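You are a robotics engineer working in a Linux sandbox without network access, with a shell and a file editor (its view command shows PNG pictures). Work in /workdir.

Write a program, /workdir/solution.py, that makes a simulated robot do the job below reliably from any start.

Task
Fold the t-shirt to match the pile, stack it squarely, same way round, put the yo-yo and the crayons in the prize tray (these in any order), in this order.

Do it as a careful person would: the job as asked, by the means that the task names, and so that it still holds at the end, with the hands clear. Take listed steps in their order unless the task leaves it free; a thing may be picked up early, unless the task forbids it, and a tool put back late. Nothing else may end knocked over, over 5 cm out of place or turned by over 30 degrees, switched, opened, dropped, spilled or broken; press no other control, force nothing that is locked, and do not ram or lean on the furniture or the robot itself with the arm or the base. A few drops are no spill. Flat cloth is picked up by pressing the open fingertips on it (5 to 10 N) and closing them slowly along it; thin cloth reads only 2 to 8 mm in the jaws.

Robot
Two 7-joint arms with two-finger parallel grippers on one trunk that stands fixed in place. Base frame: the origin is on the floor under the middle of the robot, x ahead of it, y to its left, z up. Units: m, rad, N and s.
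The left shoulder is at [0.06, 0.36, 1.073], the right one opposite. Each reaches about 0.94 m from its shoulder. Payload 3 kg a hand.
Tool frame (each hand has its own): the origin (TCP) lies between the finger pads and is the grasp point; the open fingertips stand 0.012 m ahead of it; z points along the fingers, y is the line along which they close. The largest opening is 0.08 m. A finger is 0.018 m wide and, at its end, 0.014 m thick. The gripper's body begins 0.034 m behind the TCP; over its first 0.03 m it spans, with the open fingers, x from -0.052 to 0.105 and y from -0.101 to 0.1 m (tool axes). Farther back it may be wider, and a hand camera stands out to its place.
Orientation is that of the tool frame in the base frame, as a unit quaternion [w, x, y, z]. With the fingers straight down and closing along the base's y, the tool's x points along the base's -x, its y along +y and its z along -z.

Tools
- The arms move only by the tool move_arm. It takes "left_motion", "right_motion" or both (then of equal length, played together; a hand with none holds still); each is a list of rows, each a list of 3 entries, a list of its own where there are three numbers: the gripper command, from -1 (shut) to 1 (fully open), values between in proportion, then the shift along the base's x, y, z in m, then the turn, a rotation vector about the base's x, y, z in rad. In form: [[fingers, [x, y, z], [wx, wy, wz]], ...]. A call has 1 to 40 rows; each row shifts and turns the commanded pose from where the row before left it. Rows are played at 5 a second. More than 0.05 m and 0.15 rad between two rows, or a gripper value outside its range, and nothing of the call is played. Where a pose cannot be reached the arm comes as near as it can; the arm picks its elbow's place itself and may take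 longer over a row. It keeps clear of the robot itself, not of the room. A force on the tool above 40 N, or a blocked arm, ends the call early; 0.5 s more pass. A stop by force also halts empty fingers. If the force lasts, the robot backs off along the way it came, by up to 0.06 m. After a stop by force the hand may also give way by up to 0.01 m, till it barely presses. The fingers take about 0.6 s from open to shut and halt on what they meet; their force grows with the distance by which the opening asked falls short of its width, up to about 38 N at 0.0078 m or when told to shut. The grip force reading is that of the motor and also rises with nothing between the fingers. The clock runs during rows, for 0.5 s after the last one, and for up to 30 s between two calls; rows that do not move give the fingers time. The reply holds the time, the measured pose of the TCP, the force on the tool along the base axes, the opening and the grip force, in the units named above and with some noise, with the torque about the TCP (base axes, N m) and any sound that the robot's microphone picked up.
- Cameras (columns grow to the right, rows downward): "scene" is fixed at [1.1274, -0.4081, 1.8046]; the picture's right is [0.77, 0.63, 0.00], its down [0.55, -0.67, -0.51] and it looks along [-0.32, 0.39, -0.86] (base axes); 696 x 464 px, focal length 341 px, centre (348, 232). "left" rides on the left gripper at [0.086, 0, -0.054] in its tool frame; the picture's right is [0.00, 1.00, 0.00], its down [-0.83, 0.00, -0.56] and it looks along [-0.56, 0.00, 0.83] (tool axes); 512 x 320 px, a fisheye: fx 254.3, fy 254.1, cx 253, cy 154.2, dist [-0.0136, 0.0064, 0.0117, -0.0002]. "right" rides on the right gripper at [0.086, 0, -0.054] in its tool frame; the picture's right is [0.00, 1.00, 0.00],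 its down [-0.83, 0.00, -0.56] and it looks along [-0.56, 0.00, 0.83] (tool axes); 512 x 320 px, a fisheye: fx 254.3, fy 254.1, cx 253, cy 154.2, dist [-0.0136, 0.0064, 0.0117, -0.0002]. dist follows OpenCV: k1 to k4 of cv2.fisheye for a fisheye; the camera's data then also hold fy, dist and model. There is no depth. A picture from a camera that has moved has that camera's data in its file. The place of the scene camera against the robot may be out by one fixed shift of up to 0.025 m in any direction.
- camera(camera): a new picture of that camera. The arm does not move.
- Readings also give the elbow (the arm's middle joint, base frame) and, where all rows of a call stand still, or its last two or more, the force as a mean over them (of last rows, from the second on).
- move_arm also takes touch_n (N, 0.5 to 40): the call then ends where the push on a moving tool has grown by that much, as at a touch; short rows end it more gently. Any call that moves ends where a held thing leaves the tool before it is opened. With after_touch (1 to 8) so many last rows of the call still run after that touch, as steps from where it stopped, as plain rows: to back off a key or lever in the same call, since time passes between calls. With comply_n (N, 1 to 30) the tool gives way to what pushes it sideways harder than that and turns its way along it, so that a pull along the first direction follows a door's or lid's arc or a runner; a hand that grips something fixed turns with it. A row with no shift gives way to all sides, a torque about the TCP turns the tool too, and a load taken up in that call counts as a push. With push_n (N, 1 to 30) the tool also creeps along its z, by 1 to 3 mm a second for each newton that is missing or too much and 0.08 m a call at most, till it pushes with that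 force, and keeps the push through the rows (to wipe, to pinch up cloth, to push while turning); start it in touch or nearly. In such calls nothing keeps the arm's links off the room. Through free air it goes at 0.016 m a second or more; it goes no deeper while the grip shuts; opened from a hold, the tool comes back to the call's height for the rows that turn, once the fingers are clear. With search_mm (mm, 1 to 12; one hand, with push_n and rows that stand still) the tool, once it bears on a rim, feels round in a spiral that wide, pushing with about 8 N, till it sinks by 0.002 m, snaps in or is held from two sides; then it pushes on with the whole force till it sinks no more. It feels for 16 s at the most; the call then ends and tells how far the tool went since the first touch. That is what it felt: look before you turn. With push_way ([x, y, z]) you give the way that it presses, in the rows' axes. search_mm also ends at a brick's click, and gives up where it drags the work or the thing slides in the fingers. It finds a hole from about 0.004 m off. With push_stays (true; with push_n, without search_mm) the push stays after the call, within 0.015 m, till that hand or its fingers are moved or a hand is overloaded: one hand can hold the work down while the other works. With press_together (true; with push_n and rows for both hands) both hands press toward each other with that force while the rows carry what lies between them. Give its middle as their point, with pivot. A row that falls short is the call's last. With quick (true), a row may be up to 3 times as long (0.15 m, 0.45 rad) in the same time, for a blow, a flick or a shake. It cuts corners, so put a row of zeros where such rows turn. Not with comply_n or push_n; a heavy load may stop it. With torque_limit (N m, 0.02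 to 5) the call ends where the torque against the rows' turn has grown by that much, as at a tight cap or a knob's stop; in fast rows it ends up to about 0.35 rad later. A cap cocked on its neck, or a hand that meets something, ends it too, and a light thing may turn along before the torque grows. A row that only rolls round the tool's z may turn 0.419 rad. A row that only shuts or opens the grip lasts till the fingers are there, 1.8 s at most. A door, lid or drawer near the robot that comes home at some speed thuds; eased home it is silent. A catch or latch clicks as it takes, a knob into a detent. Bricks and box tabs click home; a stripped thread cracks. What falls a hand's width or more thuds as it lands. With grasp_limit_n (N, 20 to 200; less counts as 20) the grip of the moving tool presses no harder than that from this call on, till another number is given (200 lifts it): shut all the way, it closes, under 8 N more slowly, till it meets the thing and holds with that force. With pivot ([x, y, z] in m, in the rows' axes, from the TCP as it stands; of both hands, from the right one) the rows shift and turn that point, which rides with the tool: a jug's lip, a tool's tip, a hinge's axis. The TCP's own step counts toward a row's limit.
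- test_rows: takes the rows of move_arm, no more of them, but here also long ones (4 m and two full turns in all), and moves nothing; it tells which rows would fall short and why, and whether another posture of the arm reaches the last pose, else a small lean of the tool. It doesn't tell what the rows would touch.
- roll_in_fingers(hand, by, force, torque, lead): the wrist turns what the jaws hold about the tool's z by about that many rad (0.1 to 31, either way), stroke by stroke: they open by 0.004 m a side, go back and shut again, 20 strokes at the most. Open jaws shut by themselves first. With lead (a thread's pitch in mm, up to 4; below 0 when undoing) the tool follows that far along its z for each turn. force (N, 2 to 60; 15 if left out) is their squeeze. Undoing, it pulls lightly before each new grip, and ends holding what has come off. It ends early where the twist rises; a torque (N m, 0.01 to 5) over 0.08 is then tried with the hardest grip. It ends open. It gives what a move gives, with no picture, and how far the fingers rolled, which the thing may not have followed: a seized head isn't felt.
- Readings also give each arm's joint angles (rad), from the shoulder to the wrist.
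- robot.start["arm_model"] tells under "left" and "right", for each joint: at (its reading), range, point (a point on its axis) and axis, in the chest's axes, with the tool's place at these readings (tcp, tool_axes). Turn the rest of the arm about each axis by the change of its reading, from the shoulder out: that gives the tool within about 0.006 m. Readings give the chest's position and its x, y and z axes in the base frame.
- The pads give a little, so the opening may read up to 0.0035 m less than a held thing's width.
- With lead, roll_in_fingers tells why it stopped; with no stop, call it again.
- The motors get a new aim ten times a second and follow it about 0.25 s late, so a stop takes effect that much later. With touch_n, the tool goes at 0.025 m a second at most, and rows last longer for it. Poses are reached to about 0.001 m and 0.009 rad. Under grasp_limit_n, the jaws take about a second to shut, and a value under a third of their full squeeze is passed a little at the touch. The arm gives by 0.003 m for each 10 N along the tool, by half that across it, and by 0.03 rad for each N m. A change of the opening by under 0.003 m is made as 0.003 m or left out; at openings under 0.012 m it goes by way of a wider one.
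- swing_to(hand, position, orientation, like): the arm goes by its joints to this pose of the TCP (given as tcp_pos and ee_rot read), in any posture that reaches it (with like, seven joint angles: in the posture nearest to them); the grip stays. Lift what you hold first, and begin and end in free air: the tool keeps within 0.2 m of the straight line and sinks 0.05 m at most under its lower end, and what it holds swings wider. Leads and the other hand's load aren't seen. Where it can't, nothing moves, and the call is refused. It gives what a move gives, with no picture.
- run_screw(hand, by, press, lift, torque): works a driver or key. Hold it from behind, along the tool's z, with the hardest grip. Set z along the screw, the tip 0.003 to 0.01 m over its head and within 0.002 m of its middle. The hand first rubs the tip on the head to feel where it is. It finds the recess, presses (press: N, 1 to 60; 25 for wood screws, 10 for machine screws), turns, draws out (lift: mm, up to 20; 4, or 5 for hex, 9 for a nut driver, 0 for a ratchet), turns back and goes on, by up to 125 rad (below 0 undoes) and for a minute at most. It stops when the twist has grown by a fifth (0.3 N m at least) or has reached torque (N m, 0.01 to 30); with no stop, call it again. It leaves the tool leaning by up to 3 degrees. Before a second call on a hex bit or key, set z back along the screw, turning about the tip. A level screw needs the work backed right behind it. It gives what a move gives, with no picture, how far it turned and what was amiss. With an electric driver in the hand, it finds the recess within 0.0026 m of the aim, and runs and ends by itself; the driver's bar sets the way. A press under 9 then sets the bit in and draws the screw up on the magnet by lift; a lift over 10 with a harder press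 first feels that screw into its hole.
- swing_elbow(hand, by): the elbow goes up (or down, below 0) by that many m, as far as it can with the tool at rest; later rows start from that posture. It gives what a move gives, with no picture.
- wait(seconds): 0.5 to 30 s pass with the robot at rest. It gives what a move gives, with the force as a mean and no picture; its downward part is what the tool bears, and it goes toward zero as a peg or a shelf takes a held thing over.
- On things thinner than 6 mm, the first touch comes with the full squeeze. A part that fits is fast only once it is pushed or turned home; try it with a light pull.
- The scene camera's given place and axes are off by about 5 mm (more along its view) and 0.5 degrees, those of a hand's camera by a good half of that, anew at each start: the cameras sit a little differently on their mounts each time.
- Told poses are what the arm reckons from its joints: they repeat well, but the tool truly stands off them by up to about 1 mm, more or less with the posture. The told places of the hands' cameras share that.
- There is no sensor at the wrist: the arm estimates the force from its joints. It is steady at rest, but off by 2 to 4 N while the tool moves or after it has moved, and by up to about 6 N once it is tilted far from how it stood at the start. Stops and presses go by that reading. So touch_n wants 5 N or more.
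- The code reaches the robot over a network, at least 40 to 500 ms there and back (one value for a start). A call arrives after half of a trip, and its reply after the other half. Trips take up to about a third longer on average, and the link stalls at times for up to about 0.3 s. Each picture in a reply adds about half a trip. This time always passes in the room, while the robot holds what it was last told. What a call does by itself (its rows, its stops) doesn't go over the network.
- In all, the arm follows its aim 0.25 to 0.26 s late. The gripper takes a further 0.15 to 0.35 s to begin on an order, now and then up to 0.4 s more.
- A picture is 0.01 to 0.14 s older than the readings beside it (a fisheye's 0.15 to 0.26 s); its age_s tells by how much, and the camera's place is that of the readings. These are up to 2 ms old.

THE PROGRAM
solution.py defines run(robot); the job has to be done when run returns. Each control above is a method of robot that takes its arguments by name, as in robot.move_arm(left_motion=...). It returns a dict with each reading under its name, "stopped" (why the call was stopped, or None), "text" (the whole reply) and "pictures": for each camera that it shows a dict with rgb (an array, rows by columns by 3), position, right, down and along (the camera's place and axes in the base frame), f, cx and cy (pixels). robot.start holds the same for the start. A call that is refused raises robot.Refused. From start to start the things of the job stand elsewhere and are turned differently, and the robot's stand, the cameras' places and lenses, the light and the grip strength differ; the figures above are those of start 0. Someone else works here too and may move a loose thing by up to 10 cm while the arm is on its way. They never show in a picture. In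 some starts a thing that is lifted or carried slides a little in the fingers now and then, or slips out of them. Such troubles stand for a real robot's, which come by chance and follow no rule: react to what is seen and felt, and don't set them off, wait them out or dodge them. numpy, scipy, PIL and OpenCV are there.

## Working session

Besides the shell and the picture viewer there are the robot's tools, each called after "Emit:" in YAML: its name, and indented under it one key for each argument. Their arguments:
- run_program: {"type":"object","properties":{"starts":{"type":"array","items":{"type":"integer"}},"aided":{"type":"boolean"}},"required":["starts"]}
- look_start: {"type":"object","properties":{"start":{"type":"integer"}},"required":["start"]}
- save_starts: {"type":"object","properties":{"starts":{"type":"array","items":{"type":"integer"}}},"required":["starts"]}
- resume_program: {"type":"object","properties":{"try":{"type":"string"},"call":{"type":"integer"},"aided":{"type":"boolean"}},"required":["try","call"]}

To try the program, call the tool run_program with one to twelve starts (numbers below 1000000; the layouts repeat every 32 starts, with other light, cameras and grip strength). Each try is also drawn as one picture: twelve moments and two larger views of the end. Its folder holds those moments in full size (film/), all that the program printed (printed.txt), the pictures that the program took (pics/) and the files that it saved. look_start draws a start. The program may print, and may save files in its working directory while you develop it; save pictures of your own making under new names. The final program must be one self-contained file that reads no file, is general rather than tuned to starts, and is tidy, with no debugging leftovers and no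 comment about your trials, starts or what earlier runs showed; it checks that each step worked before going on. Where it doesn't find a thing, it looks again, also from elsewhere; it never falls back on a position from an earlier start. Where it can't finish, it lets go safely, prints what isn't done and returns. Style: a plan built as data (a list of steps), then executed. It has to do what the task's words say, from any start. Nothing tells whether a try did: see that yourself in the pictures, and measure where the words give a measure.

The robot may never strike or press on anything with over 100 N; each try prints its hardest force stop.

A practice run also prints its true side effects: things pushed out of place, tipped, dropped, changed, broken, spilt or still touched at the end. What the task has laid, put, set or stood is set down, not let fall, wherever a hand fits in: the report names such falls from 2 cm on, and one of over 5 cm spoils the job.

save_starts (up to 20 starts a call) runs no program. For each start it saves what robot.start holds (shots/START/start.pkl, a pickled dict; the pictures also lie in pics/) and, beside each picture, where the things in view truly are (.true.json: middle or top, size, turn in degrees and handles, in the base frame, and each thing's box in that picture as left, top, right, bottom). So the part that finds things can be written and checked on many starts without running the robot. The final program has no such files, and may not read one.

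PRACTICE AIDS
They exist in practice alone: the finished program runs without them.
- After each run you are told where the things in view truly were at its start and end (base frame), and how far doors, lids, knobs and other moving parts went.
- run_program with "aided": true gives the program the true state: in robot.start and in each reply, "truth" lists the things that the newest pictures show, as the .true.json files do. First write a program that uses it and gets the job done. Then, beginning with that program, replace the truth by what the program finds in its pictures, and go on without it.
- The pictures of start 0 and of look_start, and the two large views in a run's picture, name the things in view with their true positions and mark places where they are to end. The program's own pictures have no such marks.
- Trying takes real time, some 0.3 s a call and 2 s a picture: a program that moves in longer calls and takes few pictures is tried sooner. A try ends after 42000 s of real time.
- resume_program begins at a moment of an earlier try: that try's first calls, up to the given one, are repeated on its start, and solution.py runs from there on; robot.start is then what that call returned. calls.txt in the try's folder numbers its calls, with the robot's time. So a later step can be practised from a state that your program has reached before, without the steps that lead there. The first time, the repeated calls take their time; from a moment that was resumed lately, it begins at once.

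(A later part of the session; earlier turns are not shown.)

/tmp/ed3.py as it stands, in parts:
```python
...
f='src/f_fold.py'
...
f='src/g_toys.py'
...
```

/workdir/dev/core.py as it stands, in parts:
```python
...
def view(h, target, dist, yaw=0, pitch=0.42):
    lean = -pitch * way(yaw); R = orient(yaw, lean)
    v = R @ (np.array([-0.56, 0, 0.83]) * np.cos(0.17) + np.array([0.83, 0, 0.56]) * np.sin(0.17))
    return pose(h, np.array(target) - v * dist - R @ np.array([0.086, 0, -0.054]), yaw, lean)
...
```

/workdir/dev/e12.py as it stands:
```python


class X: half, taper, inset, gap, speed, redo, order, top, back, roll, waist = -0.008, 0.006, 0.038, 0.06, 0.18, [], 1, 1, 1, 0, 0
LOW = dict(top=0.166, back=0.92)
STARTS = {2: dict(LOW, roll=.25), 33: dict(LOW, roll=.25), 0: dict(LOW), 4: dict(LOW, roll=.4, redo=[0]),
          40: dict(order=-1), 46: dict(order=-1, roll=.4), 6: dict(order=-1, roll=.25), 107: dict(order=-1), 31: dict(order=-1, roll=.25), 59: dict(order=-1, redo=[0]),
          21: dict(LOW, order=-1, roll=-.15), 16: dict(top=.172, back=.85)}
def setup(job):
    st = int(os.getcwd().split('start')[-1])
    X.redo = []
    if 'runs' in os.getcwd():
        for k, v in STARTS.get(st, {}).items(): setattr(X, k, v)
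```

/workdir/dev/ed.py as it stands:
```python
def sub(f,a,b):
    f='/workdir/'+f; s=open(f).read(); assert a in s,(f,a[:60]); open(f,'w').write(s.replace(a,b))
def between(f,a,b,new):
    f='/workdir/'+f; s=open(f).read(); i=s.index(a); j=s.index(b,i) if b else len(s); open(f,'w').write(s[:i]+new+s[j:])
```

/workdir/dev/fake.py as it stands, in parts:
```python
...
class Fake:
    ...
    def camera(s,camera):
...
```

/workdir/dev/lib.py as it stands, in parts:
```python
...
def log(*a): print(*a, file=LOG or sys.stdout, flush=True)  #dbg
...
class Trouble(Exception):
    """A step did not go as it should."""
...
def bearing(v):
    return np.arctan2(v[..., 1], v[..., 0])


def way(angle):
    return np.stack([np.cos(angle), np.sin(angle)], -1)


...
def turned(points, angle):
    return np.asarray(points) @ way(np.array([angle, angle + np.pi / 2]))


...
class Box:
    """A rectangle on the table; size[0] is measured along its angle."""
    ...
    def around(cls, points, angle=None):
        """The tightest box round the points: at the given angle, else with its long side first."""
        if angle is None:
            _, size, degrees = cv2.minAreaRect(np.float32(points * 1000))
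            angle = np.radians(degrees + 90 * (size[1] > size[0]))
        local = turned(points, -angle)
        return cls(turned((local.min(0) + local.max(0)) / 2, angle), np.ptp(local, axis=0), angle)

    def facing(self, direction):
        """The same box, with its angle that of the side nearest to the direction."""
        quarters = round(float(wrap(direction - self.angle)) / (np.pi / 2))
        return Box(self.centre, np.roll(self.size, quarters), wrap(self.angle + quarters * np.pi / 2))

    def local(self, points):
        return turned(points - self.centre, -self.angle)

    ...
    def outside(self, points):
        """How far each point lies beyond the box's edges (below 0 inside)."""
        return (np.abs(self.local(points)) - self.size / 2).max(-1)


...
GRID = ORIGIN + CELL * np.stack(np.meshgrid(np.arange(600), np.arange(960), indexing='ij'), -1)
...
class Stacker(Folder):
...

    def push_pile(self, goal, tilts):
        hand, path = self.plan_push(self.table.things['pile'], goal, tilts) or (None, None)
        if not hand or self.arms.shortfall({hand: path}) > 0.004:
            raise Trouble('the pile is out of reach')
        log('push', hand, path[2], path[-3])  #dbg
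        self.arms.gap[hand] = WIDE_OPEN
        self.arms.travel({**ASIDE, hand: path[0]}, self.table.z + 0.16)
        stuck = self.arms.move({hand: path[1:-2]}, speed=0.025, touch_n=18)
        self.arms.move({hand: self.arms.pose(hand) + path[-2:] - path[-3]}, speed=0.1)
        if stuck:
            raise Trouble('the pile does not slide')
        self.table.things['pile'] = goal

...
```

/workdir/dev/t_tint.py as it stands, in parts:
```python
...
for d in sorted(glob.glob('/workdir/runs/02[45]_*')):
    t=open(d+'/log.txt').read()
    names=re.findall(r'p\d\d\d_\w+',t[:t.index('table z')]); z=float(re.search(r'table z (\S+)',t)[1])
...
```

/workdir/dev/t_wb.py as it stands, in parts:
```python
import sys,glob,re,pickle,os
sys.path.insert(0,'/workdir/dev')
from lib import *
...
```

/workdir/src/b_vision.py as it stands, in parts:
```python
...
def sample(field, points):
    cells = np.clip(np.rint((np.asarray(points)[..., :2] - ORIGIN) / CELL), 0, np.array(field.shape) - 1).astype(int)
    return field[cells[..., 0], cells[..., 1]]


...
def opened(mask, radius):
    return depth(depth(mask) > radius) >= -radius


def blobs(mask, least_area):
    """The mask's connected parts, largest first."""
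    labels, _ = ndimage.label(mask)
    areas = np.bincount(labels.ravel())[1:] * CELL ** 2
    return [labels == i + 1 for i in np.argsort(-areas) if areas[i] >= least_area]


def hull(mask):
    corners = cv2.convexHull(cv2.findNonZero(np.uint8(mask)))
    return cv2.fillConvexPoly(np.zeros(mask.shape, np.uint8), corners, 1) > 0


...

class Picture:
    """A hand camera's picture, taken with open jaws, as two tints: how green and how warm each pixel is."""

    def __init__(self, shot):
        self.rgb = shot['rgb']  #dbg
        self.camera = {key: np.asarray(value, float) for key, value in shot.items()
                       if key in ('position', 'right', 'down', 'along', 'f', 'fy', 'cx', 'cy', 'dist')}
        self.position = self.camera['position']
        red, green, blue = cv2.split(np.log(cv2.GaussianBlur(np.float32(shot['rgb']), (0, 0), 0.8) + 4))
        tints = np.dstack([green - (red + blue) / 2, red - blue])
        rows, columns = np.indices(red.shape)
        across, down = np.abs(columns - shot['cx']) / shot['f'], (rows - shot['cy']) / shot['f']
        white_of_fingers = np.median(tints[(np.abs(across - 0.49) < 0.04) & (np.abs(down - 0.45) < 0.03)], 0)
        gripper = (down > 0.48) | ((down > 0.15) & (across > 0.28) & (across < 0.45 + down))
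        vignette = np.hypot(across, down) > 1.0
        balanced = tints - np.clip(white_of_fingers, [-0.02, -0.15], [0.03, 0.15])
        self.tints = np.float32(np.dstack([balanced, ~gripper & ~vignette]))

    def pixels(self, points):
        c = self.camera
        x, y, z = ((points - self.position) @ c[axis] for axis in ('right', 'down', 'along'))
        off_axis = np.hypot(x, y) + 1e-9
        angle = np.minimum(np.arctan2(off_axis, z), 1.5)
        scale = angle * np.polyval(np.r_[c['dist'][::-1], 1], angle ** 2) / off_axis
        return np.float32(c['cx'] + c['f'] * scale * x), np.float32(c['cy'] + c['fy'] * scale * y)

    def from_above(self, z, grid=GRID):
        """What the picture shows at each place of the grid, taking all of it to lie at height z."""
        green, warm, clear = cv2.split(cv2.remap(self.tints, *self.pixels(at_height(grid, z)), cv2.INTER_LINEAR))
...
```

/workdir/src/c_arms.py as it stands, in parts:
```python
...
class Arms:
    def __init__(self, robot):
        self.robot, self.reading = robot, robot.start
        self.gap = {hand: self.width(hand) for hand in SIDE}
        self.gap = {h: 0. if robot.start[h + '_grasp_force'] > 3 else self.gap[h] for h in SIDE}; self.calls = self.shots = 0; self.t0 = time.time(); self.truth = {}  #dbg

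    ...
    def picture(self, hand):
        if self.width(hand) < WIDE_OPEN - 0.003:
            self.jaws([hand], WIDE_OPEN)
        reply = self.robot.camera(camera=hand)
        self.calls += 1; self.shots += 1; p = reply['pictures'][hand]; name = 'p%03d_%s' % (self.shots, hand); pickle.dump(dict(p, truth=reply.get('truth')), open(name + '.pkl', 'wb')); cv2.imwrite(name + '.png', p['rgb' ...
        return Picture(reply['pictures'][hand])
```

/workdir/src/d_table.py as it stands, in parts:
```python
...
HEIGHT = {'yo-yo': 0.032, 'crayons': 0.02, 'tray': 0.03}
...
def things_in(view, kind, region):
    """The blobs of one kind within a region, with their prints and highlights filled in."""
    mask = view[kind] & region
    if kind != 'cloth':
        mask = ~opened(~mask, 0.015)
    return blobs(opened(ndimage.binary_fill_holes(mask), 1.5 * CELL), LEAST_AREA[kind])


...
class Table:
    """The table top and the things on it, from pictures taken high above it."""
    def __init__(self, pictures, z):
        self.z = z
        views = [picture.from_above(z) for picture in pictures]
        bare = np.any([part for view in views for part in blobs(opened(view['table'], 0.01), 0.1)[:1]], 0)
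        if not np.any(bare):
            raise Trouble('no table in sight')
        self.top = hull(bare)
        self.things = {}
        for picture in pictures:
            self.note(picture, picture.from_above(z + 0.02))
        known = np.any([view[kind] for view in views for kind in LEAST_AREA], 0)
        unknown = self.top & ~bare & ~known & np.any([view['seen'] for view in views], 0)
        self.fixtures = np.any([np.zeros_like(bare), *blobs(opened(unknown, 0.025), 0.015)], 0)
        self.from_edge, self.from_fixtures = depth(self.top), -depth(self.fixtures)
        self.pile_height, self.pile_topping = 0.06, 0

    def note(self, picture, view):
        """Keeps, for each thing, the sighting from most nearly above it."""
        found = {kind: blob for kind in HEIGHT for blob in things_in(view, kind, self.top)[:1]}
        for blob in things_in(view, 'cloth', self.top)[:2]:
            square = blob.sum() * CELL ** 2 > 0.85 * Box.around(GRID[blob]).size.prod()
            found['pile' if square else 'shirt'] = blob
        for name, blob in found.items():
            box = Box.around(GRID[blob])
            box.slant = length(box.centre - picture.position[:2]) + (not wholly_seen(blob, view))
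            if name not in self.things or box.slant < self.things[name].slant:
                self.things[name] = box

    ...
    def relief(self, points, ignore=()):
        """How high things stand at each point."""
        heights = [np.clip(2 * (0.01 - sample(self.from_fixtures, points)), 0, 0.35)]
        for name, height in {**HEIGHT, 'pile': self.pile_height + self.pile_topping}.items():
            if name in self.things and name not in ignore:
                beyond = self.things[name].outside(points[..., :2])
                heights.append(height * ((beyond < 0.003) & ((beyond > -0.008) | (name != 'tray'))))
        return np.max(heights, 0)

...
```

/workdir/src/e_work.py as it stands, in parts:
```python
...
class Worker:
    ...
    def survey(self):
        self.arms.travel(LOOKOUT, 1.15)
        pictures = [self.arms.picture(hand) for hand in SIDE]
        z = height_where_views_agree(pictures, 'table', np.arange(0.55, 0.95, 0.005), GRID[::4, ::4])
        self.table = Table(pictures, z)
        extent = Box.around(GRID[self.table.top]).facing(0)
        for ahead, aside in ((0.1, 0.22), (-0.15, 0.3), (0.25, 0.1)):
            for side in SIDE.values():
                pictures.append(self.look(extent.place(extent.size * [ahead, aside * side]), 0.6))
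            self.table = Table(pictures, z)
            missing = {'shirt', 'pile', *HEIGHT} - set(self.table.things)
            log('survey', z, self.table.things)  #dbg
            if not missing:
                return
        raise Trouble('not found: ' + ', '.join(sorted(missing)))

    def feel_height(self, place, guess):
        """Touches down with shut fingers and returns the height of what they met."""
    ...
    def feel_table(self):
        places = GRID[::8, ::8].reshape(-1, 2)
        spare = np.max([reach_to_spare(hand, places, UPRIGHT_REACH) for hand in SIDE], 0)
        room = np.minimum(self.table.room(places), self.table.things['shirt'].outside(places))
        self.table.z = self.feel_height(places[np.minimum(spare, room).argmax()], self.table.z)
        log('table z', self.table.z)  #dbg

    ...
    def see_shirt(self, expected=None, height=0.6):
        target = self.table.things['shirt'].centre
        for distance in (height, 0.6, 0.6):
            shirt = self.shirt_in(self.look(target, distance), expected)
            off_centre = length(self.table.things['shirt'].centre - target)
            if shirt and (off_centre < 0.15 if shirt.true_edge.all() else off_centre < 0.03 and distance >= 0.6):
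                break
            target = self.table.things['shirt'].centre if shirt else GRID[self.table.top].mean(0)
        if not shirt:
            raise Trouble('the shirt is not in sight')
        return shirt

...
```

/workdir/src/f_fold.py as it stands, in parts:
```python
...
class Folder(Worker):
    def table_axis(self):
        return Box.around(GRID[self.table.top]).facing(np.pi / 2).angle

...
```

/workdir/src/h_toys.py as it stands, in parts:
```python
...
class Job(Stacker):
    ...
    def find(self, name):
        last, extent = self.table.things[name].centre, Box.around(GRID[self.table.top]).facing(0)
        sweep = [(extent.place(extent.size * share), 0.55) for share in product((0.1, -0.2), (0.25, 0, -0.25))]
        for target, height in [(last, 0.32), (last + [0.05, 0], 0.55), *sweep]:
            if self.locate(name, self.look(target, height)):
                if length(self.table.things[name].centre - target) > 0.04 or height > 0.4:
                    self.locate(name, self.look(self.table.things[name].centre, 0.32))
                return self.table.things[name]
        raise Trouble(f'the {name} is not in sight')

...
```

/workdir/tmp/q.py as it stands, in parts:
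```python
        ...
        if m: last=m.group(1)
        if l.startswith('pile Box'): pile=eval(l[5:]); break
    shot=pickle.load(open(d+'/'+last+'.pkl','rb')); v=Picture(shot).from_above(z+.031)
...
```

```bash
cd /workdir
cat > dev/t_push.py <<'E'
import sys,glob,re,pickle,os
sys.path.insert(0,'/workdir/dev')
from lib import *
ev=lambda s:eval(s,{'Box':Box,'array':np.array,'np':np}); A=lambda s:np.array(s.split(),float)
for d in sorted(glob.glob('/workdir/runs/%s_*'%sys.argv[1])):
    L=open(d+'/log.txt').read().split('\n'); pile=home=None; push=None
    for l in L:
        new=None
        if l.startswith('pile Box'): new=ev(l[5:]); home=home or new
        if m:=re.match(r'final \[([^\]]*)\] (\S+) size',l): new=Box(home.centre+A(m[1]),home.size,home.angle+float(m[2]))
        if m:=re.match(r'push (\w+) \[(.*)\] \[(.*)\]',l): push=(m[1],A(m[2]),A(m[3]))
        if push and ' push_pile' in l and len(push)==3: push+=(A(re.search(r'[lr] \[([^\]]*)\]',l)[1]),A(re.search(r'F\[([^\]]*)\]',l)[1].replace(',',' ')))
        if new:
            if push and len(push)>3:
                h,a,b,e,F=push; f=pile.facing(bearing((b-a)[:2])); turn=e[3]-a[3]; goal=e[:2]+turned(pile.centre-a[:2],turn); mid=f.angle+turn/2
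                s=turned(goal-pile.centre,-mid); r=turned(new.centre-pile.centre,-mid)
                print(d[14:].ljust(13),h[0],'tilt %5.2f cam %s'%(a[4:]@way(f.angle),'behind' if np.cos(a[3]-f.angle)>0 else 'ahead '),'aside %6.3f'%f.local(a[:2])[1],'plan',s,'%5.2f'%turn,'got',r,'%5.2f'%(new.angle-pile.angle),'F',turned(F[:2],-mid).round(0))
            pile=new; push=None
E
python3 dev/t_push.py '02[345]'
```

```text
023_start19   r tilt  0.00 cam behind aside -0.033 plan [-0.025 -0.001]  0.00 got [0.102 0.017]  0.03 F [ 0. -0.]
023_start20   r tilt  0.00 cam behind aside -0.012 plan [-0.024 -0.001]  0.00 got [0.121 0.014]  0.33 F [ 1. -1.]
023_start22   r tilt  0.00 cam behind aside -0.032 plan [-0.026  0.   ]  0.00 got [0.093 0.018]  0.14 F [1. 0.]
023_start24   r tilt  0.00 cam behind aside -0.045 plan [-0.025 -0.   ] -0.00 got [0.064 0.021]  0.15 F [ 0. -1.]
023_start25   r tilt  0.00 cam behind aside -0.041 plan [-0.025 -0.   ] -0.00 got [0.1   0.033]  0.29 F [1. 1.]
023_start30   r tilt  0.00 cam behind aside  0.046 plan [-0.025 -0.001] -0.00 got [ 0.173 -0.054]  0.12 F [1. 1.]
023_start49   r tilt  0.00 cam behind aside -0.025 plan [-0.024 -0.001] -0.00 got [0.221 0.055]  0.36 F [0. 1.]
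023_start50   r tilt  0.00 cam behind aside -0.043 plan [-0.024  0.001]  0.00 got [0.144 0.059]  0.30 F [-1.  0.]
023_start56   r tilt  0.00 cam behind aside -0.044 plan [-0.026  0.   ]  0.00 got [0.065 0.021]  0.13 F [-2. -0.]
024_start17   r tilt  0.00 cam behind aside -0.036 plan [0.071 0.019]  0.10 got [0.108 0.019]  0.16 F [0. 1.]
024_start17   r tilt  0.50 cam ahead  aside -0.004 plan [0.078 0.01 ] -0.11 got [ 0.101 -0.003] -0.22 F [1. 0.]
024_start19   r tilt  0.00 cam behind aside -0.032 plan [0.079 0.022] -0.00 got [0.102 0.019]  0.04 F [-1. -0.]
024_start19   l tilt  0.50 cam ahead  aside -0.015 plan [0.078 0.015] -0.03 got [0.097 0.001] -0.08 F [-1.  1.]
024_start20   r tilt  0.00 cam behind aside -0.035 plan [0.077 0.01 ]  0.23 got [0.109 0.017]  0.30 F [-0. -2.]
024_start20   r tilt  0.50 cam ahead  aside  0.009 plan [0.072 0.004] -0.19 got [ 0.109 -0.007] -0.36 F [-2.  1.]
024_start22   r tilt  0.00 cam behind aside -0.024 plan [0.075 0.01 ]  0.11 got [0.113 0.014]  0.16 F [ 1. -0.]
024_start22   r tilt  0.50 cam ahead  aside  0.001 plan [0.083 0.006] -0.12 got [ 0.084 -0.001] -0.14 F [-7.  0.]
024_start22   r tilt  0.50 cam ahead  aside -0.039 plan [0.029 0.012] -0.01 got [0.024 0.002] -0.08 F [-3.  1.]
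024_start24   r tilt  0.00 cam behind aside -0.045 plan [0.06  0.015]  0.15 got [0.065 0.016]  0.14 F [-1. -1.]
024_start24   r tilt  0.50 cam ahead  aside -0.009 plan [0.065 0.016] -0.15 got [0.058 0.003] -0.18 F [-2.  1.]
024_start25   r tilt  0.00 cam behind aside -0.041 plan [0.073 0.015]  0.21 got [0.106 0.023]  0.28 F [ 1. -0.]
024_start25   r tilt  0.50 cam ahead  aside  0.003 plan [0.078 0.011] -0.20 got [ 0.101 -0.001] -0.33 F [-3. -0.]
024_start30   r tilt  0.00 cam behind aside  0.026 plan [ 0.075 -0.026]  0.11 got [ 0.099 -0.016]  0.27 F [-2.  0.]
024_start30   r tilt  0.50 cam ahead  aside  0.045 plan [ 0.072 -0.019] -0.19 got [ 0.099 -0.01 ] -0.28 F [-1.  1.]
024_start32   r tilt  0.00 cam behind aside  0.023 plan [ 0.074 -0.022]  0.11 got [ 0.108 -0.014]  0.25 F [-1. -0.]
024_start32   r tilt  0.50 cam ahead  aside  0.039 plan [ 0.078 -0.019] -0.18 got [ 0.105 -0.005] -0.30 F [-0.  1.]
024_start49   r tilt  0.00 cam behind aside -0.023 plan [0.083 0.017]  0.11 got [0.224 0.044]  0.34 F [-1.  1.]
024_start49   r tilt  0.50 cam ahead  aside  0.004 plan [ 0.086 -0.002] -0.12 got [ 0.219 -0.02 ] -0.38 F [-1. -1.]
024_start50   r tilt  0.00 cam behind aside -0.044 plan [0.082 0.028]  0.16 got [0.15  0.048]  0.30 F [-0. -0.]
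024_start50   r tilt  0.50 cam ahead  aside -0.010 plan [0.083 0.015] -0.16 got [ 0.144 -0.001] -0.33 F [1. 1.]
024_start56   r tilt  0.00 cam behind aside -0.045 plan [0.06  0.016]  0.15 got [0.066 0.015]  0.14 F [-2. -1.]
024_start56   r tilt  0.50 cam ahead  aside -0.009 plan [0.067 0.016] -0.13 got [0.062 0.003] -0.20 F [-2.  1.]
025_start107  r tilt  0.00 cam behind aside -0.034 plan [0.084 0.027]  0.11 got [0.229 0.064]  0.32 F [ 1. -1.]
025_start107  r tilt  0.50 cam ahead  aside -0.007 plan [0.087 0.006] -0.12 got [ 0.224 -0.02 ] -0.38 F [-1.  2.]
025_start16   r tilt  0.00 cam behind aside -0.002 plan [0.085 0.002]  0.00 got [0.369 0.01 ]  0.09 F [-3.  1.]
025_start2    r tilt  0.00 cam behind aside  0.010 plan [ 0.08  -0.005]  0.04 got [ 0.323 -0.007]  0.24 F [-1.  1.]
025_start21   r tilt  0.00 cam behind aside -0.005 plan [0.081 0.004]  0.00 got [0.169 0.01 ]  0.08 F [-2.  0.]
025_start21   r tilt  0.00 cam behind aside  0.045 plan [ 0.073 -0.031] -0.08 got [ 0.139 -0.028] -0.01 F [-2.  0.]
025_start21   r tilt  0.50 cam ahead  aside  0.010 plan [ 0.086 -0.01 ] -0.02 got [ 0.297 -0.034] -0.10 F [-3.  1.]
025_start31   r tilt  0.00 cam behind aside -0.004 plan [0.087 0.003]  0.11 got [0.234 0.016]  0.34 F [-1.  0.]
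025_start31   r tilt  0.50 cam ahead  aside  0.017 plan [ 0.086 -0.014] -0.13 got [ 0.226 -0.033] -0.38 F [ 1. -1.]
025_start4    l tilt  0.00 cam behind aside -0.042 plan [0.062 0.015]  0.16 got [0.06  0.006]  0.10 F [ 1. -1.]
025_start4    r tilt  0.00 cam behind aside  0.031 plan [ 0.079 -0.024] -0.00 got [ 0.122 -0.017]  0.09 F [-0. -2.]
025_start4    r tilt  0.50 cam ahead  aside  0.045 plan [ 0.063 -0.021] -0.18 got [ 0.06  -0.001] -0.24 F [-1. -1.]
025_start59   r tilt  0.00 cam behind aside -0.033 plan [0.085 0.027]  0.00 got [0.19  0.043]  0.05 F [-1.  2.]
025_start59   r tilt  0.50 cam ahead  aside -0.018 plan [0.087 0.015] -0.02 got [0.193 0.002] -0.16 F [-2. -3.]
025_start6    r tilt  0.00 cam behind aside -0.035 plan [0.073 0.021]  0.14 got [0.164 0.037]  0.32 F [ 0. -2.]
025_start6    r tilt  0.50 cam ahead  aside  0.000 plan [0.078 0.006] -0.15 got [ 0.157 -0.015] -0.38 F [-2. -1.]
```

```bash
cd /workdir; sed -i 's/h,a,b,e,F=push;/h,a,b,e,F=push; e=b;/; s/,'"'F'"',turned(F\[:2\],-mid).round(0))/)/' dev/t_push.py; python3 dev/t_push.py '02[45]' | sort -k4,4 -k1,1 | cut -c5- | sed 's/cam behind//; s/cam ahead//; s/start//'
```

```text
17   r tilt  0.00  aside -0.036 plan [0.099 0.023]  0.15 got [0.109 0.016]  0.16
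19   r tilt  0.00  aside -0.032 plan [0.096 0.029]  0.00 got [0.102 0.018]  0.04
20   r tilt  0.00  aside -0.035 plan [0.101 0.012]  0.30 got [0.109 0.013]  0.30
22   r tilt  0.00  aside -0.024 plan [0.1   0.012]  0.15 got [0.113 0.012]  0.16
24   r tilt  0.00  aside -0.045 plan [0.06  0.016]  0.15 got [0.065 0.016]  0.14
25   r tilt  0.00  aside -0.041 plan [0.1   0.017]  0.30 got [0.107 0.018]  0.28
30   r tilt  0.00  aside  0.026 plan [ 0.101 -0.036]  0.15 got [ 0.099 -0.018]  0.27
32   r tilt  0.00  aside  0.023 plan [ 0.103 -0.033]  0.15 got [ 0.107 -0.016]  0.25
49   r tilt  0.00  aside -0.023 plan [0.222 0.028]  0.30 got [0.228 0.023]  0.34
50   r tilt  0.00  aside -0.044 plan [0.147 0.039]  0.30 got [0.153 0.037]  0.30
56   r tilt  0.00  aside -0.045 plan [0.06  0.016]  0.15 got [0.066 0.015]  0.14
107  r tilt  0.00  aside -0.034 plan [0.228 0.054]  0.30 got [0.234 0.041]  0.32
16   r tilt  0.00  aside -0.002 plan [0.365 0.007]  0.00 got [0.369 0.01 ]  0.09
2    r tilt  0.00  aside  0.010 plan [ 0.317 -0.044]  0.15 got [ 0.322 -0.025]  0.24
21   r tilt  0.00  aside  0.045 plan [ 0.133 -0.049] -0.15 got [ 0.14  -0.023] -0.01
21   r tilt  0.00  aside -0.005 plan [0.165 0.007]  0.00 got [0.169 0.01 ]  0.08
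31   r tilt  0.00  aside -0.004 plan [ 0.228 -0.013]  0.30 got [ 0.234 -0.006]  0.34
4    l tilt  0.00  aside -0.042 plan [0.062 0.014]  0.15 got [0.06  0.006]  0.10
4    r tilt  0.00  aside  0.031 plan [ 0.117 -0.035]  0.00 got [ 0.122 -0.017]  0.09
59   r tilt  0.00  aside -0.033 plan [0.188 0.06 ]  0.00 got [0.19  0.043]  0.05
6    r tilt  0.00  aside -0.035 plan [0.158 0.032]  0.30 got [0.167 0.024]  0.32
17   r tilt  0.50   aside -0.004 plan [0.108 0.015] -0.16 got [ 0.101 -0.   ] -0.22
19   l tilt  0.50   aside -0.015 plan [0.103 0.018] -0.04 got [0.097 0.002] -0.08
20   r tilt  0.50   aside  0.009 plan [0.109 0.014] -0.30 got [ 0.109 -0.001] -0.36
22   r tilt  0.50   aside  0.001 plan [0.114 0.011] -0.16 got [0.084 0.001] -0.14
22   r tilt  0.50   aside -0.039 plan [0.029 0.012] -0.02 got [0.024 0.002] -0.08
24   r tilt  0.50   aside -0.009 plan [0.066 0.016] -0.14 got [0.058 0.003] -0.18
25   r tilt  0.50   aside  0.003 plan [0.106 0.019] -0.28 got [0.101 0.003] -0.33
30   r tilt  0.50   aside  0.045 plan [ 0.097 -0.023] -0.26 got [ 0.099 -0.007] -0.28
32   r tilt  0.50   aside  0.039 plan [ 0.105 -0.022] -0.24 got [ 0.105 -0.002] -0.30
49   r tilt  0.50   aside  0.004 plan [0.227 0.018] -0.34 got [0.22  0.004] -0.38
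50   r tilt  0.50   aside -0.010 plan [0.154 0.038] -0.30 got [0.144 0.01 ] -0.33
56   r tilt  0.50   aside -0.009 plan [0.066 0.016] -0.14 got [0.062 0.003] -0.20
107  r tilt  0.50   aside -0.007 plan [0.234 0.039] -0.32 got [0.225 0.002] -0.38
21   r tilt  0.50   aside  0.010 plan [ 0.308 -0.023] -0.07 got [ 0.297 -0.026] -0.10
31   r tilt  0.50   aside  0.017 plan [ 0.233 -0.011] -0.35 got [ 0.228 -0.008] -0.38
4    r tilt  0.50   aside  0.045 plan [ 0.062 -0.021] -0.19 got [ 0.06  -0.001] -0.24
59   r tilt  0.50   aside -0.018 plan [0.192 0.037] -0.05 got [0.192 0.005] -0.16
6    r tilt  0.50   aside  0.000 plan [0.166 0.023] -0.32 got [ 0.157 -0.001] -0.38
```

```bash
cd /workdir; for s in 40 0; do echo == $s; grep -v '^ *[0-9]* \(travel\|look\|pinch\|lift_and\|let_go\|p[0-9]\|fold_under\|pull\|carry\|feel\|touch\|picture\|untw\)' runs/025_start$s/log.txt | cut -c1-170 | sed 's/np.float64//g; s/array//g' | grep -v 'survey\|found' | head -60; done
```

```text
== 40
STEP find the things on the table
STEP feel the height of the table
table z 0.7384582049404613
STEP measure the pile
pile Box(centre=([ 0.541, -0.857]), size=([0.233, 0.207]), angle=(0.3060180817751479))
berth Box(centre=([ 0.481, -0.397]), size=([0.233, 0.207]), angle=(0.3060180817751479))
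STEP move the toys out of the way
park crayons Box(centre=([ 0.561, -0.186]), size=([0.473, 0.528]), angle=(5.204031557026362)) ((0.014315313936229092), 'right', ([ 0.71
carry crayons right [ 0.718 -0.1    0.756  1.471 -0.    -0.   ] [ 0.8   -0.52   0.756  1.349 -0.    -0.   ]
   between 176 13
park yo-yo Box(centre=([ 0.561, -0.186]), size=([0.473, 0.528]), angle=(5.204031557026362)) ((0.014305550205017656), 'right', ([ 0.761,
carry yo-yo right [ 0.761 -0.209  0.756  0.262 -0.    -0.   ] [ 0.7   -0.58   0.756  0.299 -0.    -0.   ]
   between 174 0
trouble a move ended early (stopped in row 7 (right hand): the held thing left the tool; the commanded pose is now the measured one)
STEP move the toys out of the way
park yo-yo Box(centre=([ 0.561, -0.186]), size=([0.473, 0.528]), angle=(5.204031557026362)) ((0.01378477558142777), 'right', ([ 0.763, 
carry yo-yo right [ 0.763 -0.224  0.756  0.262 -0.    -0.   ] [ 0.7   -0.58   0.756  0.299 -0.    -0.   ]
   between 174 0
STEP lay the shirt flat
   flat? False -0.052172066372882187 0.0 0.023255813953488372 [(0.8048780487804879), (0.0)]
draw_out right [ 0.425 -0.186] 0.0005061063190176825 [ 0.565 -0.465] 4.754031557026362
   path cost [((0.26), 0.26)]
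 48 test [([0.056, 0.   , 0.   ])] every row is in reach
spread 0.4991247679265044 0.006679837906382744 [ 0.7  -0.18] 0.04164257664167259
   path cost [((0.38), 0.03, 0.34)]
 57 test [([-1.526,  0.   , -0.   ]), ([2.81, 0.  , 0.  ])] every row is in reach
   taut [(0.0204), (0.0201)]
   flat? True -0.05017292485281655 0.0 1.0 [(0.8780487804878049), (1.0)]
plan_lay ('right', 'left') 0.4083136195217574 [ 0.67 -0.39] -1.0791537501532247 [-0.882 -0.472]
DO plan_flat
   path cost [((0.25), 0.13, 0.12)]
 69 test [([0.728, 0.   , 0.   ]), ([-2.413, -0.   , -0.   ])] every row is in reach
   taut [(0.0175), (0.0176)]
   flat? True 0.16051517788609004 1.0 1.0 [(0.4878048780487805), (0.0)]
STEP fold its sides under
fold_under 1 True 0.004835485409605156 [-0.038  0.104 -0.454  0.085]
   path cost [((0.93), 0.07, 0.86)]
 81 test [([-1.03,  0.  , -0.  ]), ([-0.29,  0.  , -0.  ])] every row is in reach
   excess -0.009368327825687476
fold_under -1 False 0.0 [-0.032 -0.115 -0.453 -0.094]
   path cost [((0.2), 0.06, 0.14)]
 94 test [([-1.042,  0.   , -0.   ]), ([ 2.1, -0. ,  0. ])] every row is in reach
   strip Box(centre=([ 0.564, -0.184]), size=([0.485, 0.21 ]), angle=(-1.0368527703177317)) widths [(0.191), (0.192), (0
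STEP slide the pile to where both hands reach it
trouble there is no room for the pile where both hands reach
pile Box(centre=([ 0.542, -0.856]), size=([0.233, 0.207]), angle=(0.30574327684016556))
STEP slide the pile to where both hands reach it
trouble there is no room for the pile where both hands reach
pile Box(centre=([ 0.541, -0.856]), size=([0.231, 0.208]), angle=(0.2910697585765334))
STEP slide the pile to where both hands reach it
trouble there is no room for the pile where both hands reach
STEP fold the shirt in half onto the pile
STEP see that it lies neatly
STEP slide the pile back
STEP put the crayons in the tray
STEP put the yo-yo in the tray
STEP see that both toys lie in the tray
STEP take the hands away
== 0
STEP find the things on the table
STEP feel the height of the table
table z 0.7402860243278845
STEP measure the pile
pile Box(centre=([ 0.694, -0.395]), size=([0.234, 0.209]), angle=(-0.12954747385608734))
berth Box(centre=([ 0.674, -0.195]), size=([0.234, 0.209]), angle=(0.47045252614391264))
STEP move the toys out of the way
park crayons Box(centre=([0.643, 0.163]), size=([0.473, 0.528]), angle=(4.436774387595352)) None
park yo-yo Box(centre=([0.643, 0.163]), size=([0.473, 0.528]), angle=(4.436774387595352)) ((0.16794357906429974), 'left', ([ 0.928,  0.
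carry yo-yo left [ 0.928  0.223  0.758 -3.403  0.676 -0.181] [ 0.817  0.448  0.758 -1.781  0.146  0.685]
   between 197 4
park crayons Box(centre=([0.643, 0.163]), size=([0.473, 0.528]), angle=(4.436774387595352)) None
STEP lay the shirt flat
   flat? False -0.08228788509581908 0.0 0.20930232558139536 [(0.43902439024390244), (0.0)]
draw_out right [0.588 0.252] 0.12106321639676601 [ 0.835 -0.3  ] 5.186774387595352
   path cost [((0.68), 0.68)]
 33 test [([ 3.12 ,  0.33 , -0.007])] every row is in reach
spread 0.5058692996997683 0.03537660455587528 [0.88 0.03] 0.02438540721066218
   path cost [((0.95), 0.33, 0.63)]
 42 test [([-1.272,  0.   , -0.   ]), ([0.105, 0.398, 0.042])] every row is in reach
   taut [(0.0199), (0.0196)]
   flat? True -0.1635805588217888 0.0 1.0 [(1.0), (1.0)]
plan_lay ('right', 'left') 0.4899404841627062 [ 0.58 -0.06] -1.8464109195842342 [-0.962  0.272]
DO plan_flat
   path cost []
trouble the cloth is out of reach
STEP lay the shirt flat
   flat? True -0.16341588384942207 0.0 1.0 [(1.0), (1.0)]
plan_lay ('right', 'left') 0.48978154277761776 [ 0.58 -0.06] -1.8464109195842342 [-0.962  0.272]
DO plan_flat
   path cost []
trouble the cloth is out of reach
STEP lay the shirt flat
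   flat? True -0.16338674903073225 0.0 1.0 [(1.0), (1.0)]
plan_lay ('right', 'left') 0.49014216350775075 [ 0.58 -0.06] -1.8464109195842342 [-0.962  0.272]
DO plan_flat
   path cost []
trouble the cloth is out of reach
STEP lay the shirt flat
   flat? True -0.16373247571244065 0.0 1.0 [(1.0), (1.0)]
plan_lay ('right', 'left') 0.4898000151437821 [ 0.58 -0.06] -1.8464109195842342 [-0.962  0.272]
DO plan_flat
   path cost []
trouble the cloth is out of reach
STEP fold its sides under
STEP slide the pile to where both hands reach it
STEP fold the shirt in half onto the pile
STEP see that it lies neatly
STEP slide the pile back
STEP put the crayons in the tray
STEP put the yo-yo in the tray
STEP see that both toys lie in the tray
STEP take the hands away
```

```bash
cd /workdir; cat > tmp/e.py <<'E'
import sys; sys.path.insert(0,'/workdir/dev')
from ed import *
# white balance
between('src/b_vision.py','class Picture:','    def pixels(','''class Picture:
    """A hand camera's picture, taken with open jaws, as two tints: how green and how warm each pixel is.

    The camera's colour cast is read off the white fingers, unless it is known already."""

    def __init__(self, shot, cast=None):
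        self.rgb = shot['rgb']  #dbg
        self.camera = {key: np.asarray(value, float) for key, value in shot.items()
                       if key in ('position', 'right', 'down', 'along', 'f', 'fy', 'cx', 'cy', 'dist')}
        self.position = self.camera['position']
        red, green, blue = cv2.split(np.log(cv2.GaussianBlur(np.float32(shot['rgb']), (0, 0), 0.8) + 4))
        tints = np.dstack([green - (red + blue) / 2, red - blue])
        rows, columns = np.indices(red.shape)
        across, down = np.abs(columns - shot['cx']) / shot['f'], (rows - shot['cy']) / shot['f']
        fingers = (np.abs(across - 0.49) < 0.04) & (np.abs(down - 0.45) < 0.03)
        gripper = (down > 0.48) | ((down > 0.15) & (across > 0.28) & (across < 0.45 + down))
        vignette = np.hypot(across, down) > 1.0
        self.cast = np.median(tints[fingers], 0) if cast is None else cast
        self.tints = np.float32(np.dstack([tints - self.cast, ~gripper & ~vignette]))

''')
sub('src/c_arms.py',"        return Picture(reply['pictures'][hand])\n","""        picture = Picture(reply['pictures'][hand], self.casts.get(hand))
        self.casts[hand] = picture.cast
        return picture
""")
sub('src/c_arms.py',"self.robot, self.reading = robot, robot.start\n","self.robot, self.reading, self.casts = robot, robot.start, {}\n")
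# table
sub('src/d_table.py','''        self.z = z
        views = [picture.from_above(z) for picture in pictures]
        bare = np.any([part for view in views for part in blobs(opened(view['table'], 0.01), 0.1)[:1]], 0)
        if not np.any(bare):
            raise Trouble('no table in sight')
        self.top = hull(bare)
''','''        self.pictures, self.z = pictures, z
        views = [picture.from_above(z) for picture in pictures]
        bare, seen = (np.sum([view[kind] for view in views], 0) for kind in ('table', 'seen'))
        found = blobs(opened(bare > seen / 2, 0.01), 0.1)
        if not found:
            raise Trouble('no table in sight')
        self.top = hull(found[0])
''')
sub('src/d_table.py','''        unknown = self.top & ~bare & ~known & np.any([view['seen'] for view in views], 0)
        self.fixtures = np.any([np.zeros_like(bare), *blobs''','''        unknown = self.top & ~known & (bare == 0) & (seen > 0)
        self.fixtures = np.any([np.zeros_like(unknown), *blobs''')
sub('src/d_table.py','''        found = {kind: blob for kind in HEIGHT for blob in things_in(view, kind, self.top)[:1]}
''','''        found = [(kind, blob) for kind in HEIGHT for blob in things_in(view, kind, self.top)[:1]]
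''')
sub('src/d_table.py','''            found['pile' if square else 'shirt'] = blob
        for name, blob in found.items():''','''            found.append(('pile' if square else 'shirt', blob))
        for name, blob in found:''')
sub('src/d_table.py','np.clip(2 * (0.01 - sample(self.from_fixtures, points)), 0, 0.35)','np.clip(3.2 * (0.005 - sample(self.from_fixtures, points)), 0, 0.3)')
sub('src/e_work.py','self.table.z = self.feel_height(places[np.minimum(spare, room).argmax()], self.table.z)','self.table = Table(self.table.pictures, self.feel_height(places[np.minimum(spare, room).argmax()], self.table.z))')
E
python3 tmp/e.py; python3 dev/build.py lib dev/e12.py; F=1 python3 dev/t_top.py .36 $(ls runs | grep '^025\|024_start\(17\|22\|50\|56\)')
```

```text
(no output)
```

View /workdir/tmp/m.png

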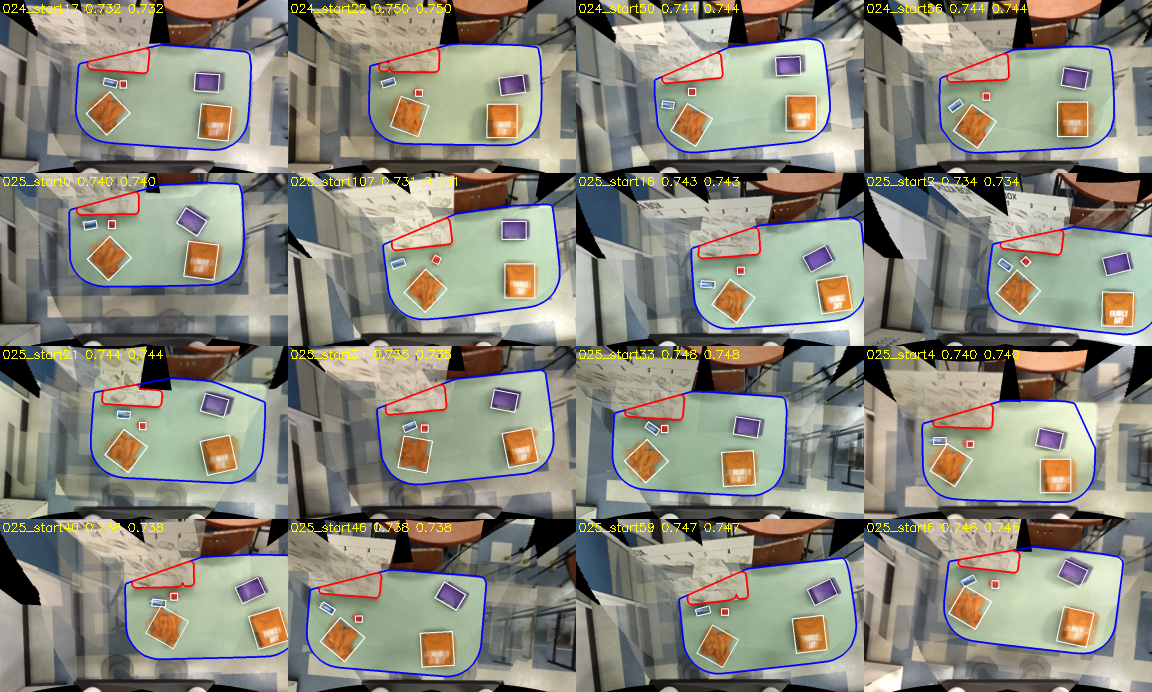

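```bash
cd /workdir; cat > tmp/e.py <<'E'
import sys; sys.path.insert(0,'/workdir/dev')
from ed import *
sub('src/d_table.py','''        self.top = hull(found[0])
''','''        self.extent = Box.around(GRID[found[0]]).facing(0)
        beyond = self.extent.outside(GRID)
        self.top = hull(blobs(opened((bare > 0) & (beyond < 0), 0.01), 0.1)[0])
''')
sub('src/d_table.py','unknown = self.top & ~known','unknown = (beyond < -0.01) & ~known')
sub('src/e_work.py','        extent = Box.around(GRID[self.table.top]).facing(0)\n','        extent = self.table.extent\n')
sub('src/e_work.py','else GRID[self.table.top].mean(0)','else self.table.extent.centre')
sub('src/h_toys.py','Box.around(GRID[self.table.top]).facing(0)','self.table.extent')
sub('src/f_fold.py','return Box.around(GRID[self.table.top]).facing(np.pi / 2).angle','return self.table.extent.angle + np.pi / 2')
E
python3 tmp/e.py; python3 dev/build.py lib dev/e12.py; F=1 python3 dev/t_top.py .3 $(ls runs | grep '^025')
```

```text
(no output)
```

View /workdir/tmp/m.png

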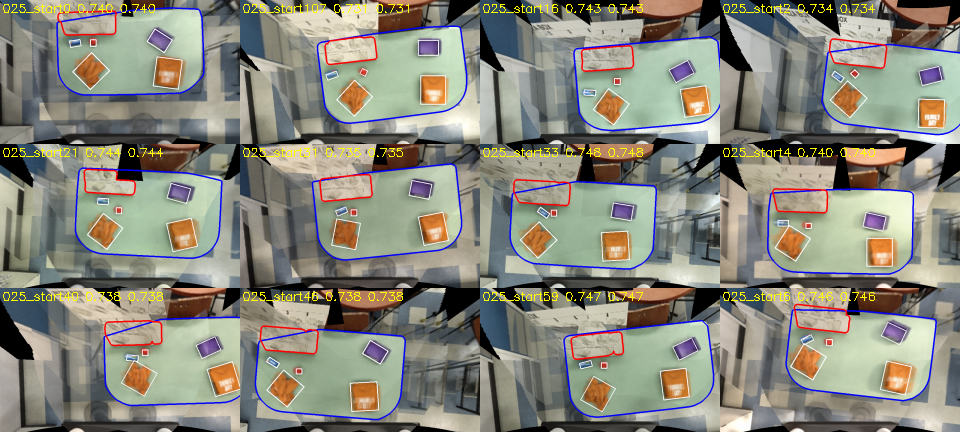

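```bash
cd /workdir; grep -n 'STEP fold the shirt in half' -A24 runs/025_start2/log.txt | cut -c1-330 | sed 's/np.float64//g; s/array//g; s/  */ /g' | sed -n '4,22p'; grep '^berth\|^pile' runs/025_start2/log.txt | cut -c1-120
```

```text
161- path cost [((1.43), 0.43, 0.44)]
162-122 test [([-3.367, -0.39 , 0.089]), ([-0.225, 0.39 , -0.089])] left hand would fall short: row 17 (row 17: the arm would meet the robot's body; short by 0.006 m and 0.0 rad; no clear posture reaches the last pose from here; it does w
163-123 test [([-2.997, -0.396, -0.058]), ([-0.225, 0.39 , -0.089])] every row is in reach
164-124 travel t=372.6 r=3594 l [ 0.574 -0.066 0.798 -2.997 -0.399 -0.063] F[-0.5, -2.6, 1.0] w59.8 q[ 0.2 1. 0.6 1.4 -0.2 1.1 -2.3] r [ 0.477 -0.044 0.798 -0.225 0.393 -0.091] F[0.2, 1.7, 0.3] w60.0 q[ 0.6 0.4 0. 2.3 -1.2 0.3 2. ] 
165-125 pinch t=374.7 r=3612 l [ 0.573 -0.066 0.75 -2.995 -0.393 -0.057] F[-1.4, -1.6, 5.2] w59.8 q[ 0.2 1.1 0.5 1.4 -0.2 1.1 -2.3] r [ 0.477 -0.043 0.753 -0.227 0.394 -0.083] F[-1.4, -0.3, 10.3] w59.8 q[ 0.9 0.6 -0.3 2.3 -1.2 0.2 2.1] 
166-126 pinch t=378.4 r=3684 l [ 0.573 -0.066 0.75 -2.997 -0.39 -0.057] F[-1.3, -2.0, 4.8] w3.8 q[ 0.2 1.1 0.5 1.4 -0.2 1.1 -2.3] r [ 0.477 -0.042 0.753 -0.227 0.39 -0.079] F[0.6, 0.6, 8.8] w9.1 q[ 0.9 0.6 -0.3 2.3 -1.2 0.1 2.1] 
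167-127 pinch t=380.5 r=3728 l [ 0.573 -0.065 0.75 -2.997 -0.393 -0.057] F[-1.2, -1.3, 4.5] w67.9 q[ 0.2 1.1 0.5 1.4 -0.2 1.1 -2.3] 
168-128 travel t=382.8 r=3785 l [ 0.576 -0.065 0.796 -2.997 -0.396 -0.055] F[-2.0, -1.7, 0.5] w68.4 q[ 0.2 1. 0.6 1.4 -0.2 1.2 -2.3] 
169-129 pinch t=385.0 r=3840 l [ 0.576 -0.067 0.75 -2.997 -0.397 -0.063] F[-2.1, -1.1, 4.9] w68.4 q[ 0.2 1.1 0.5 1.3 -0.2 1.1 -2.3] 
170-130 pinch t=390.6 r=3976 l [ 0.576 -0.067 0.75 -2.997 -0.391 -0.061] F[-3.0, -1.3, 3.7] w4.3 q[ 0.2 1.1 0.5 1.4 -0.2 1.1 -2.3] 
171-131 pinch t=392.6 r=4021 l [ 0.576 -0.067 0.75 -2.997 -0.389 -0.061] F[-2.2, -2.2, 3.3] w68.2 q[ 0.2 1.1 0.5 1.4 -0.2 1.1 -2.3] 
172-132 travel t=395.1 r=4074 l [ 0.578 -0.066 0.796 -2.997 -0.402 -0.057] F[-1.1, -1.5, 0.3] w68.4 q[ 0.2 1. 0.6 1.4 -0.2 1.2 -2.3] 
173-133 pinch t=397.2 r=4116 l [ 0.58 -0.067 0.75 -2.997 -0.393 -0.059] F[-3.1, 0.0, 5.7] w68.4 q[ 0.2 1.1 0.5 1.3 -0.3 1.1 -2.3] 
174-134 pinch t=401.7 r=4210 l [ 0.58 -0.067 0.75 -2.999 -0.391 -0.058] F[-1.4, -0.2, 5.0] w4.1 q[ 0.2 1.1 0.5 1.3 -0.3 1.1 -2.3] 
175-135 lift_and_l t=409.3 r=4379 l [ 0.484 -0.343 1.02 -0.962 0.289 -0.573] F[-0.3, -0.7, 0.1] w3.8 q[1. 0.7 0.1 1.5 0. 0.4 0. ] r [ 0.511 -0.454 1.019 1.81 -0.149 0.627] F[0.5, 2.7, -0.3] w7.7 q[ 1.4 -1.4 -1.4 2.2 -0.7 1.5 -1.4] 
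176-137 lift_and_l t=414.3 r=4496 l [ 0.244 -0.401 0.802 -0.959 0.232 -0.334] F[-1.1, -2.2, 0.4] w3.8 q[ 1.4 1. -0.1 1.4 -0.2 0.4 0.6] r [ 0.271 -0.512 0.804 1.808 -0.14 0.426] F[1.2, 0.7, 4.4] w7.7 q[ 0.6 -1.3 -1.8 2.8 -1.2 1.3 -1.7] 
177-138 let_go t=415.8 r=4543 l [ 0.244 -0.401 0.803 -0.959 0.232 -0.332] F[-1.6, -1.5, 0.0] w27.8 q[ 1.4 1. -0.1 1.4 -0.2 0.4 0.6] r [ 0.271 -0.512 0.804 1.808 -0.14 0.426] F[0.6, -1.0, 2.7] w27.6 q[ 0.6 -1.3 -1.8 2.8 -1.3 1.3 -1.7] 
178-139 let_go t=417.0 r=4571 l [ 0.242 -0.402 0.802 -0.959 0.232 -0.332] F[-2.3, -1.0, 0.7] w27.8 q[ 1.4 1. -0.1 1.4 -0.2 0.4 0.6] r [ 0.252 -0.516 0.809 1.806 -0.179 0.465] F[2.8, 1.2, 1.4] w27.8 q[ 0.5 -1.3 -1.8 2.8 -1.2 1.4 -1.8] ['left hand out of reach, approached as far as the arm can: row 1 (row 1: the a
179-140 let_go t=418.4 r=4600 l [ 0.23 -0.404 0.834 -0.959 0.231 -0.333] F[-2.0, -1.4, 0.4] w27.8 q[ 1.5 0.9 -0.1 1.5 -0.2 0.4 0.6] r [ 0.251 -0.517 0.853 1.814 -0.196 0.464] F[0.9, 1.6, 0.5] w27.8 q[ 0.5 -1.3 -1.6 2.8 -1.1 1.5 -1.8] ['left hand out of reach, approached as far as the arm can: row 2 (row 2: the a
pile Box(centre=array([ 0.352, -0.759]), size=array([0.23 , 0.207]), angle=np.float64(0.0))
berth Box(centre=array([ 0.392, -0.439]), size=array([0.23 , 0.207]), angle=np.float64(0.3))
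berth Box(centre=array([ 0.372, -0.439]), size=array([0.23 , 0.207]), angle=np.float64(0.15)) [0.009 0.039] [np.float64(
pile Box(centre=array([ 0.353, -0.436]), size=array([0.231, 0.209]), angle=np.float64(0.2386146397182194))
```

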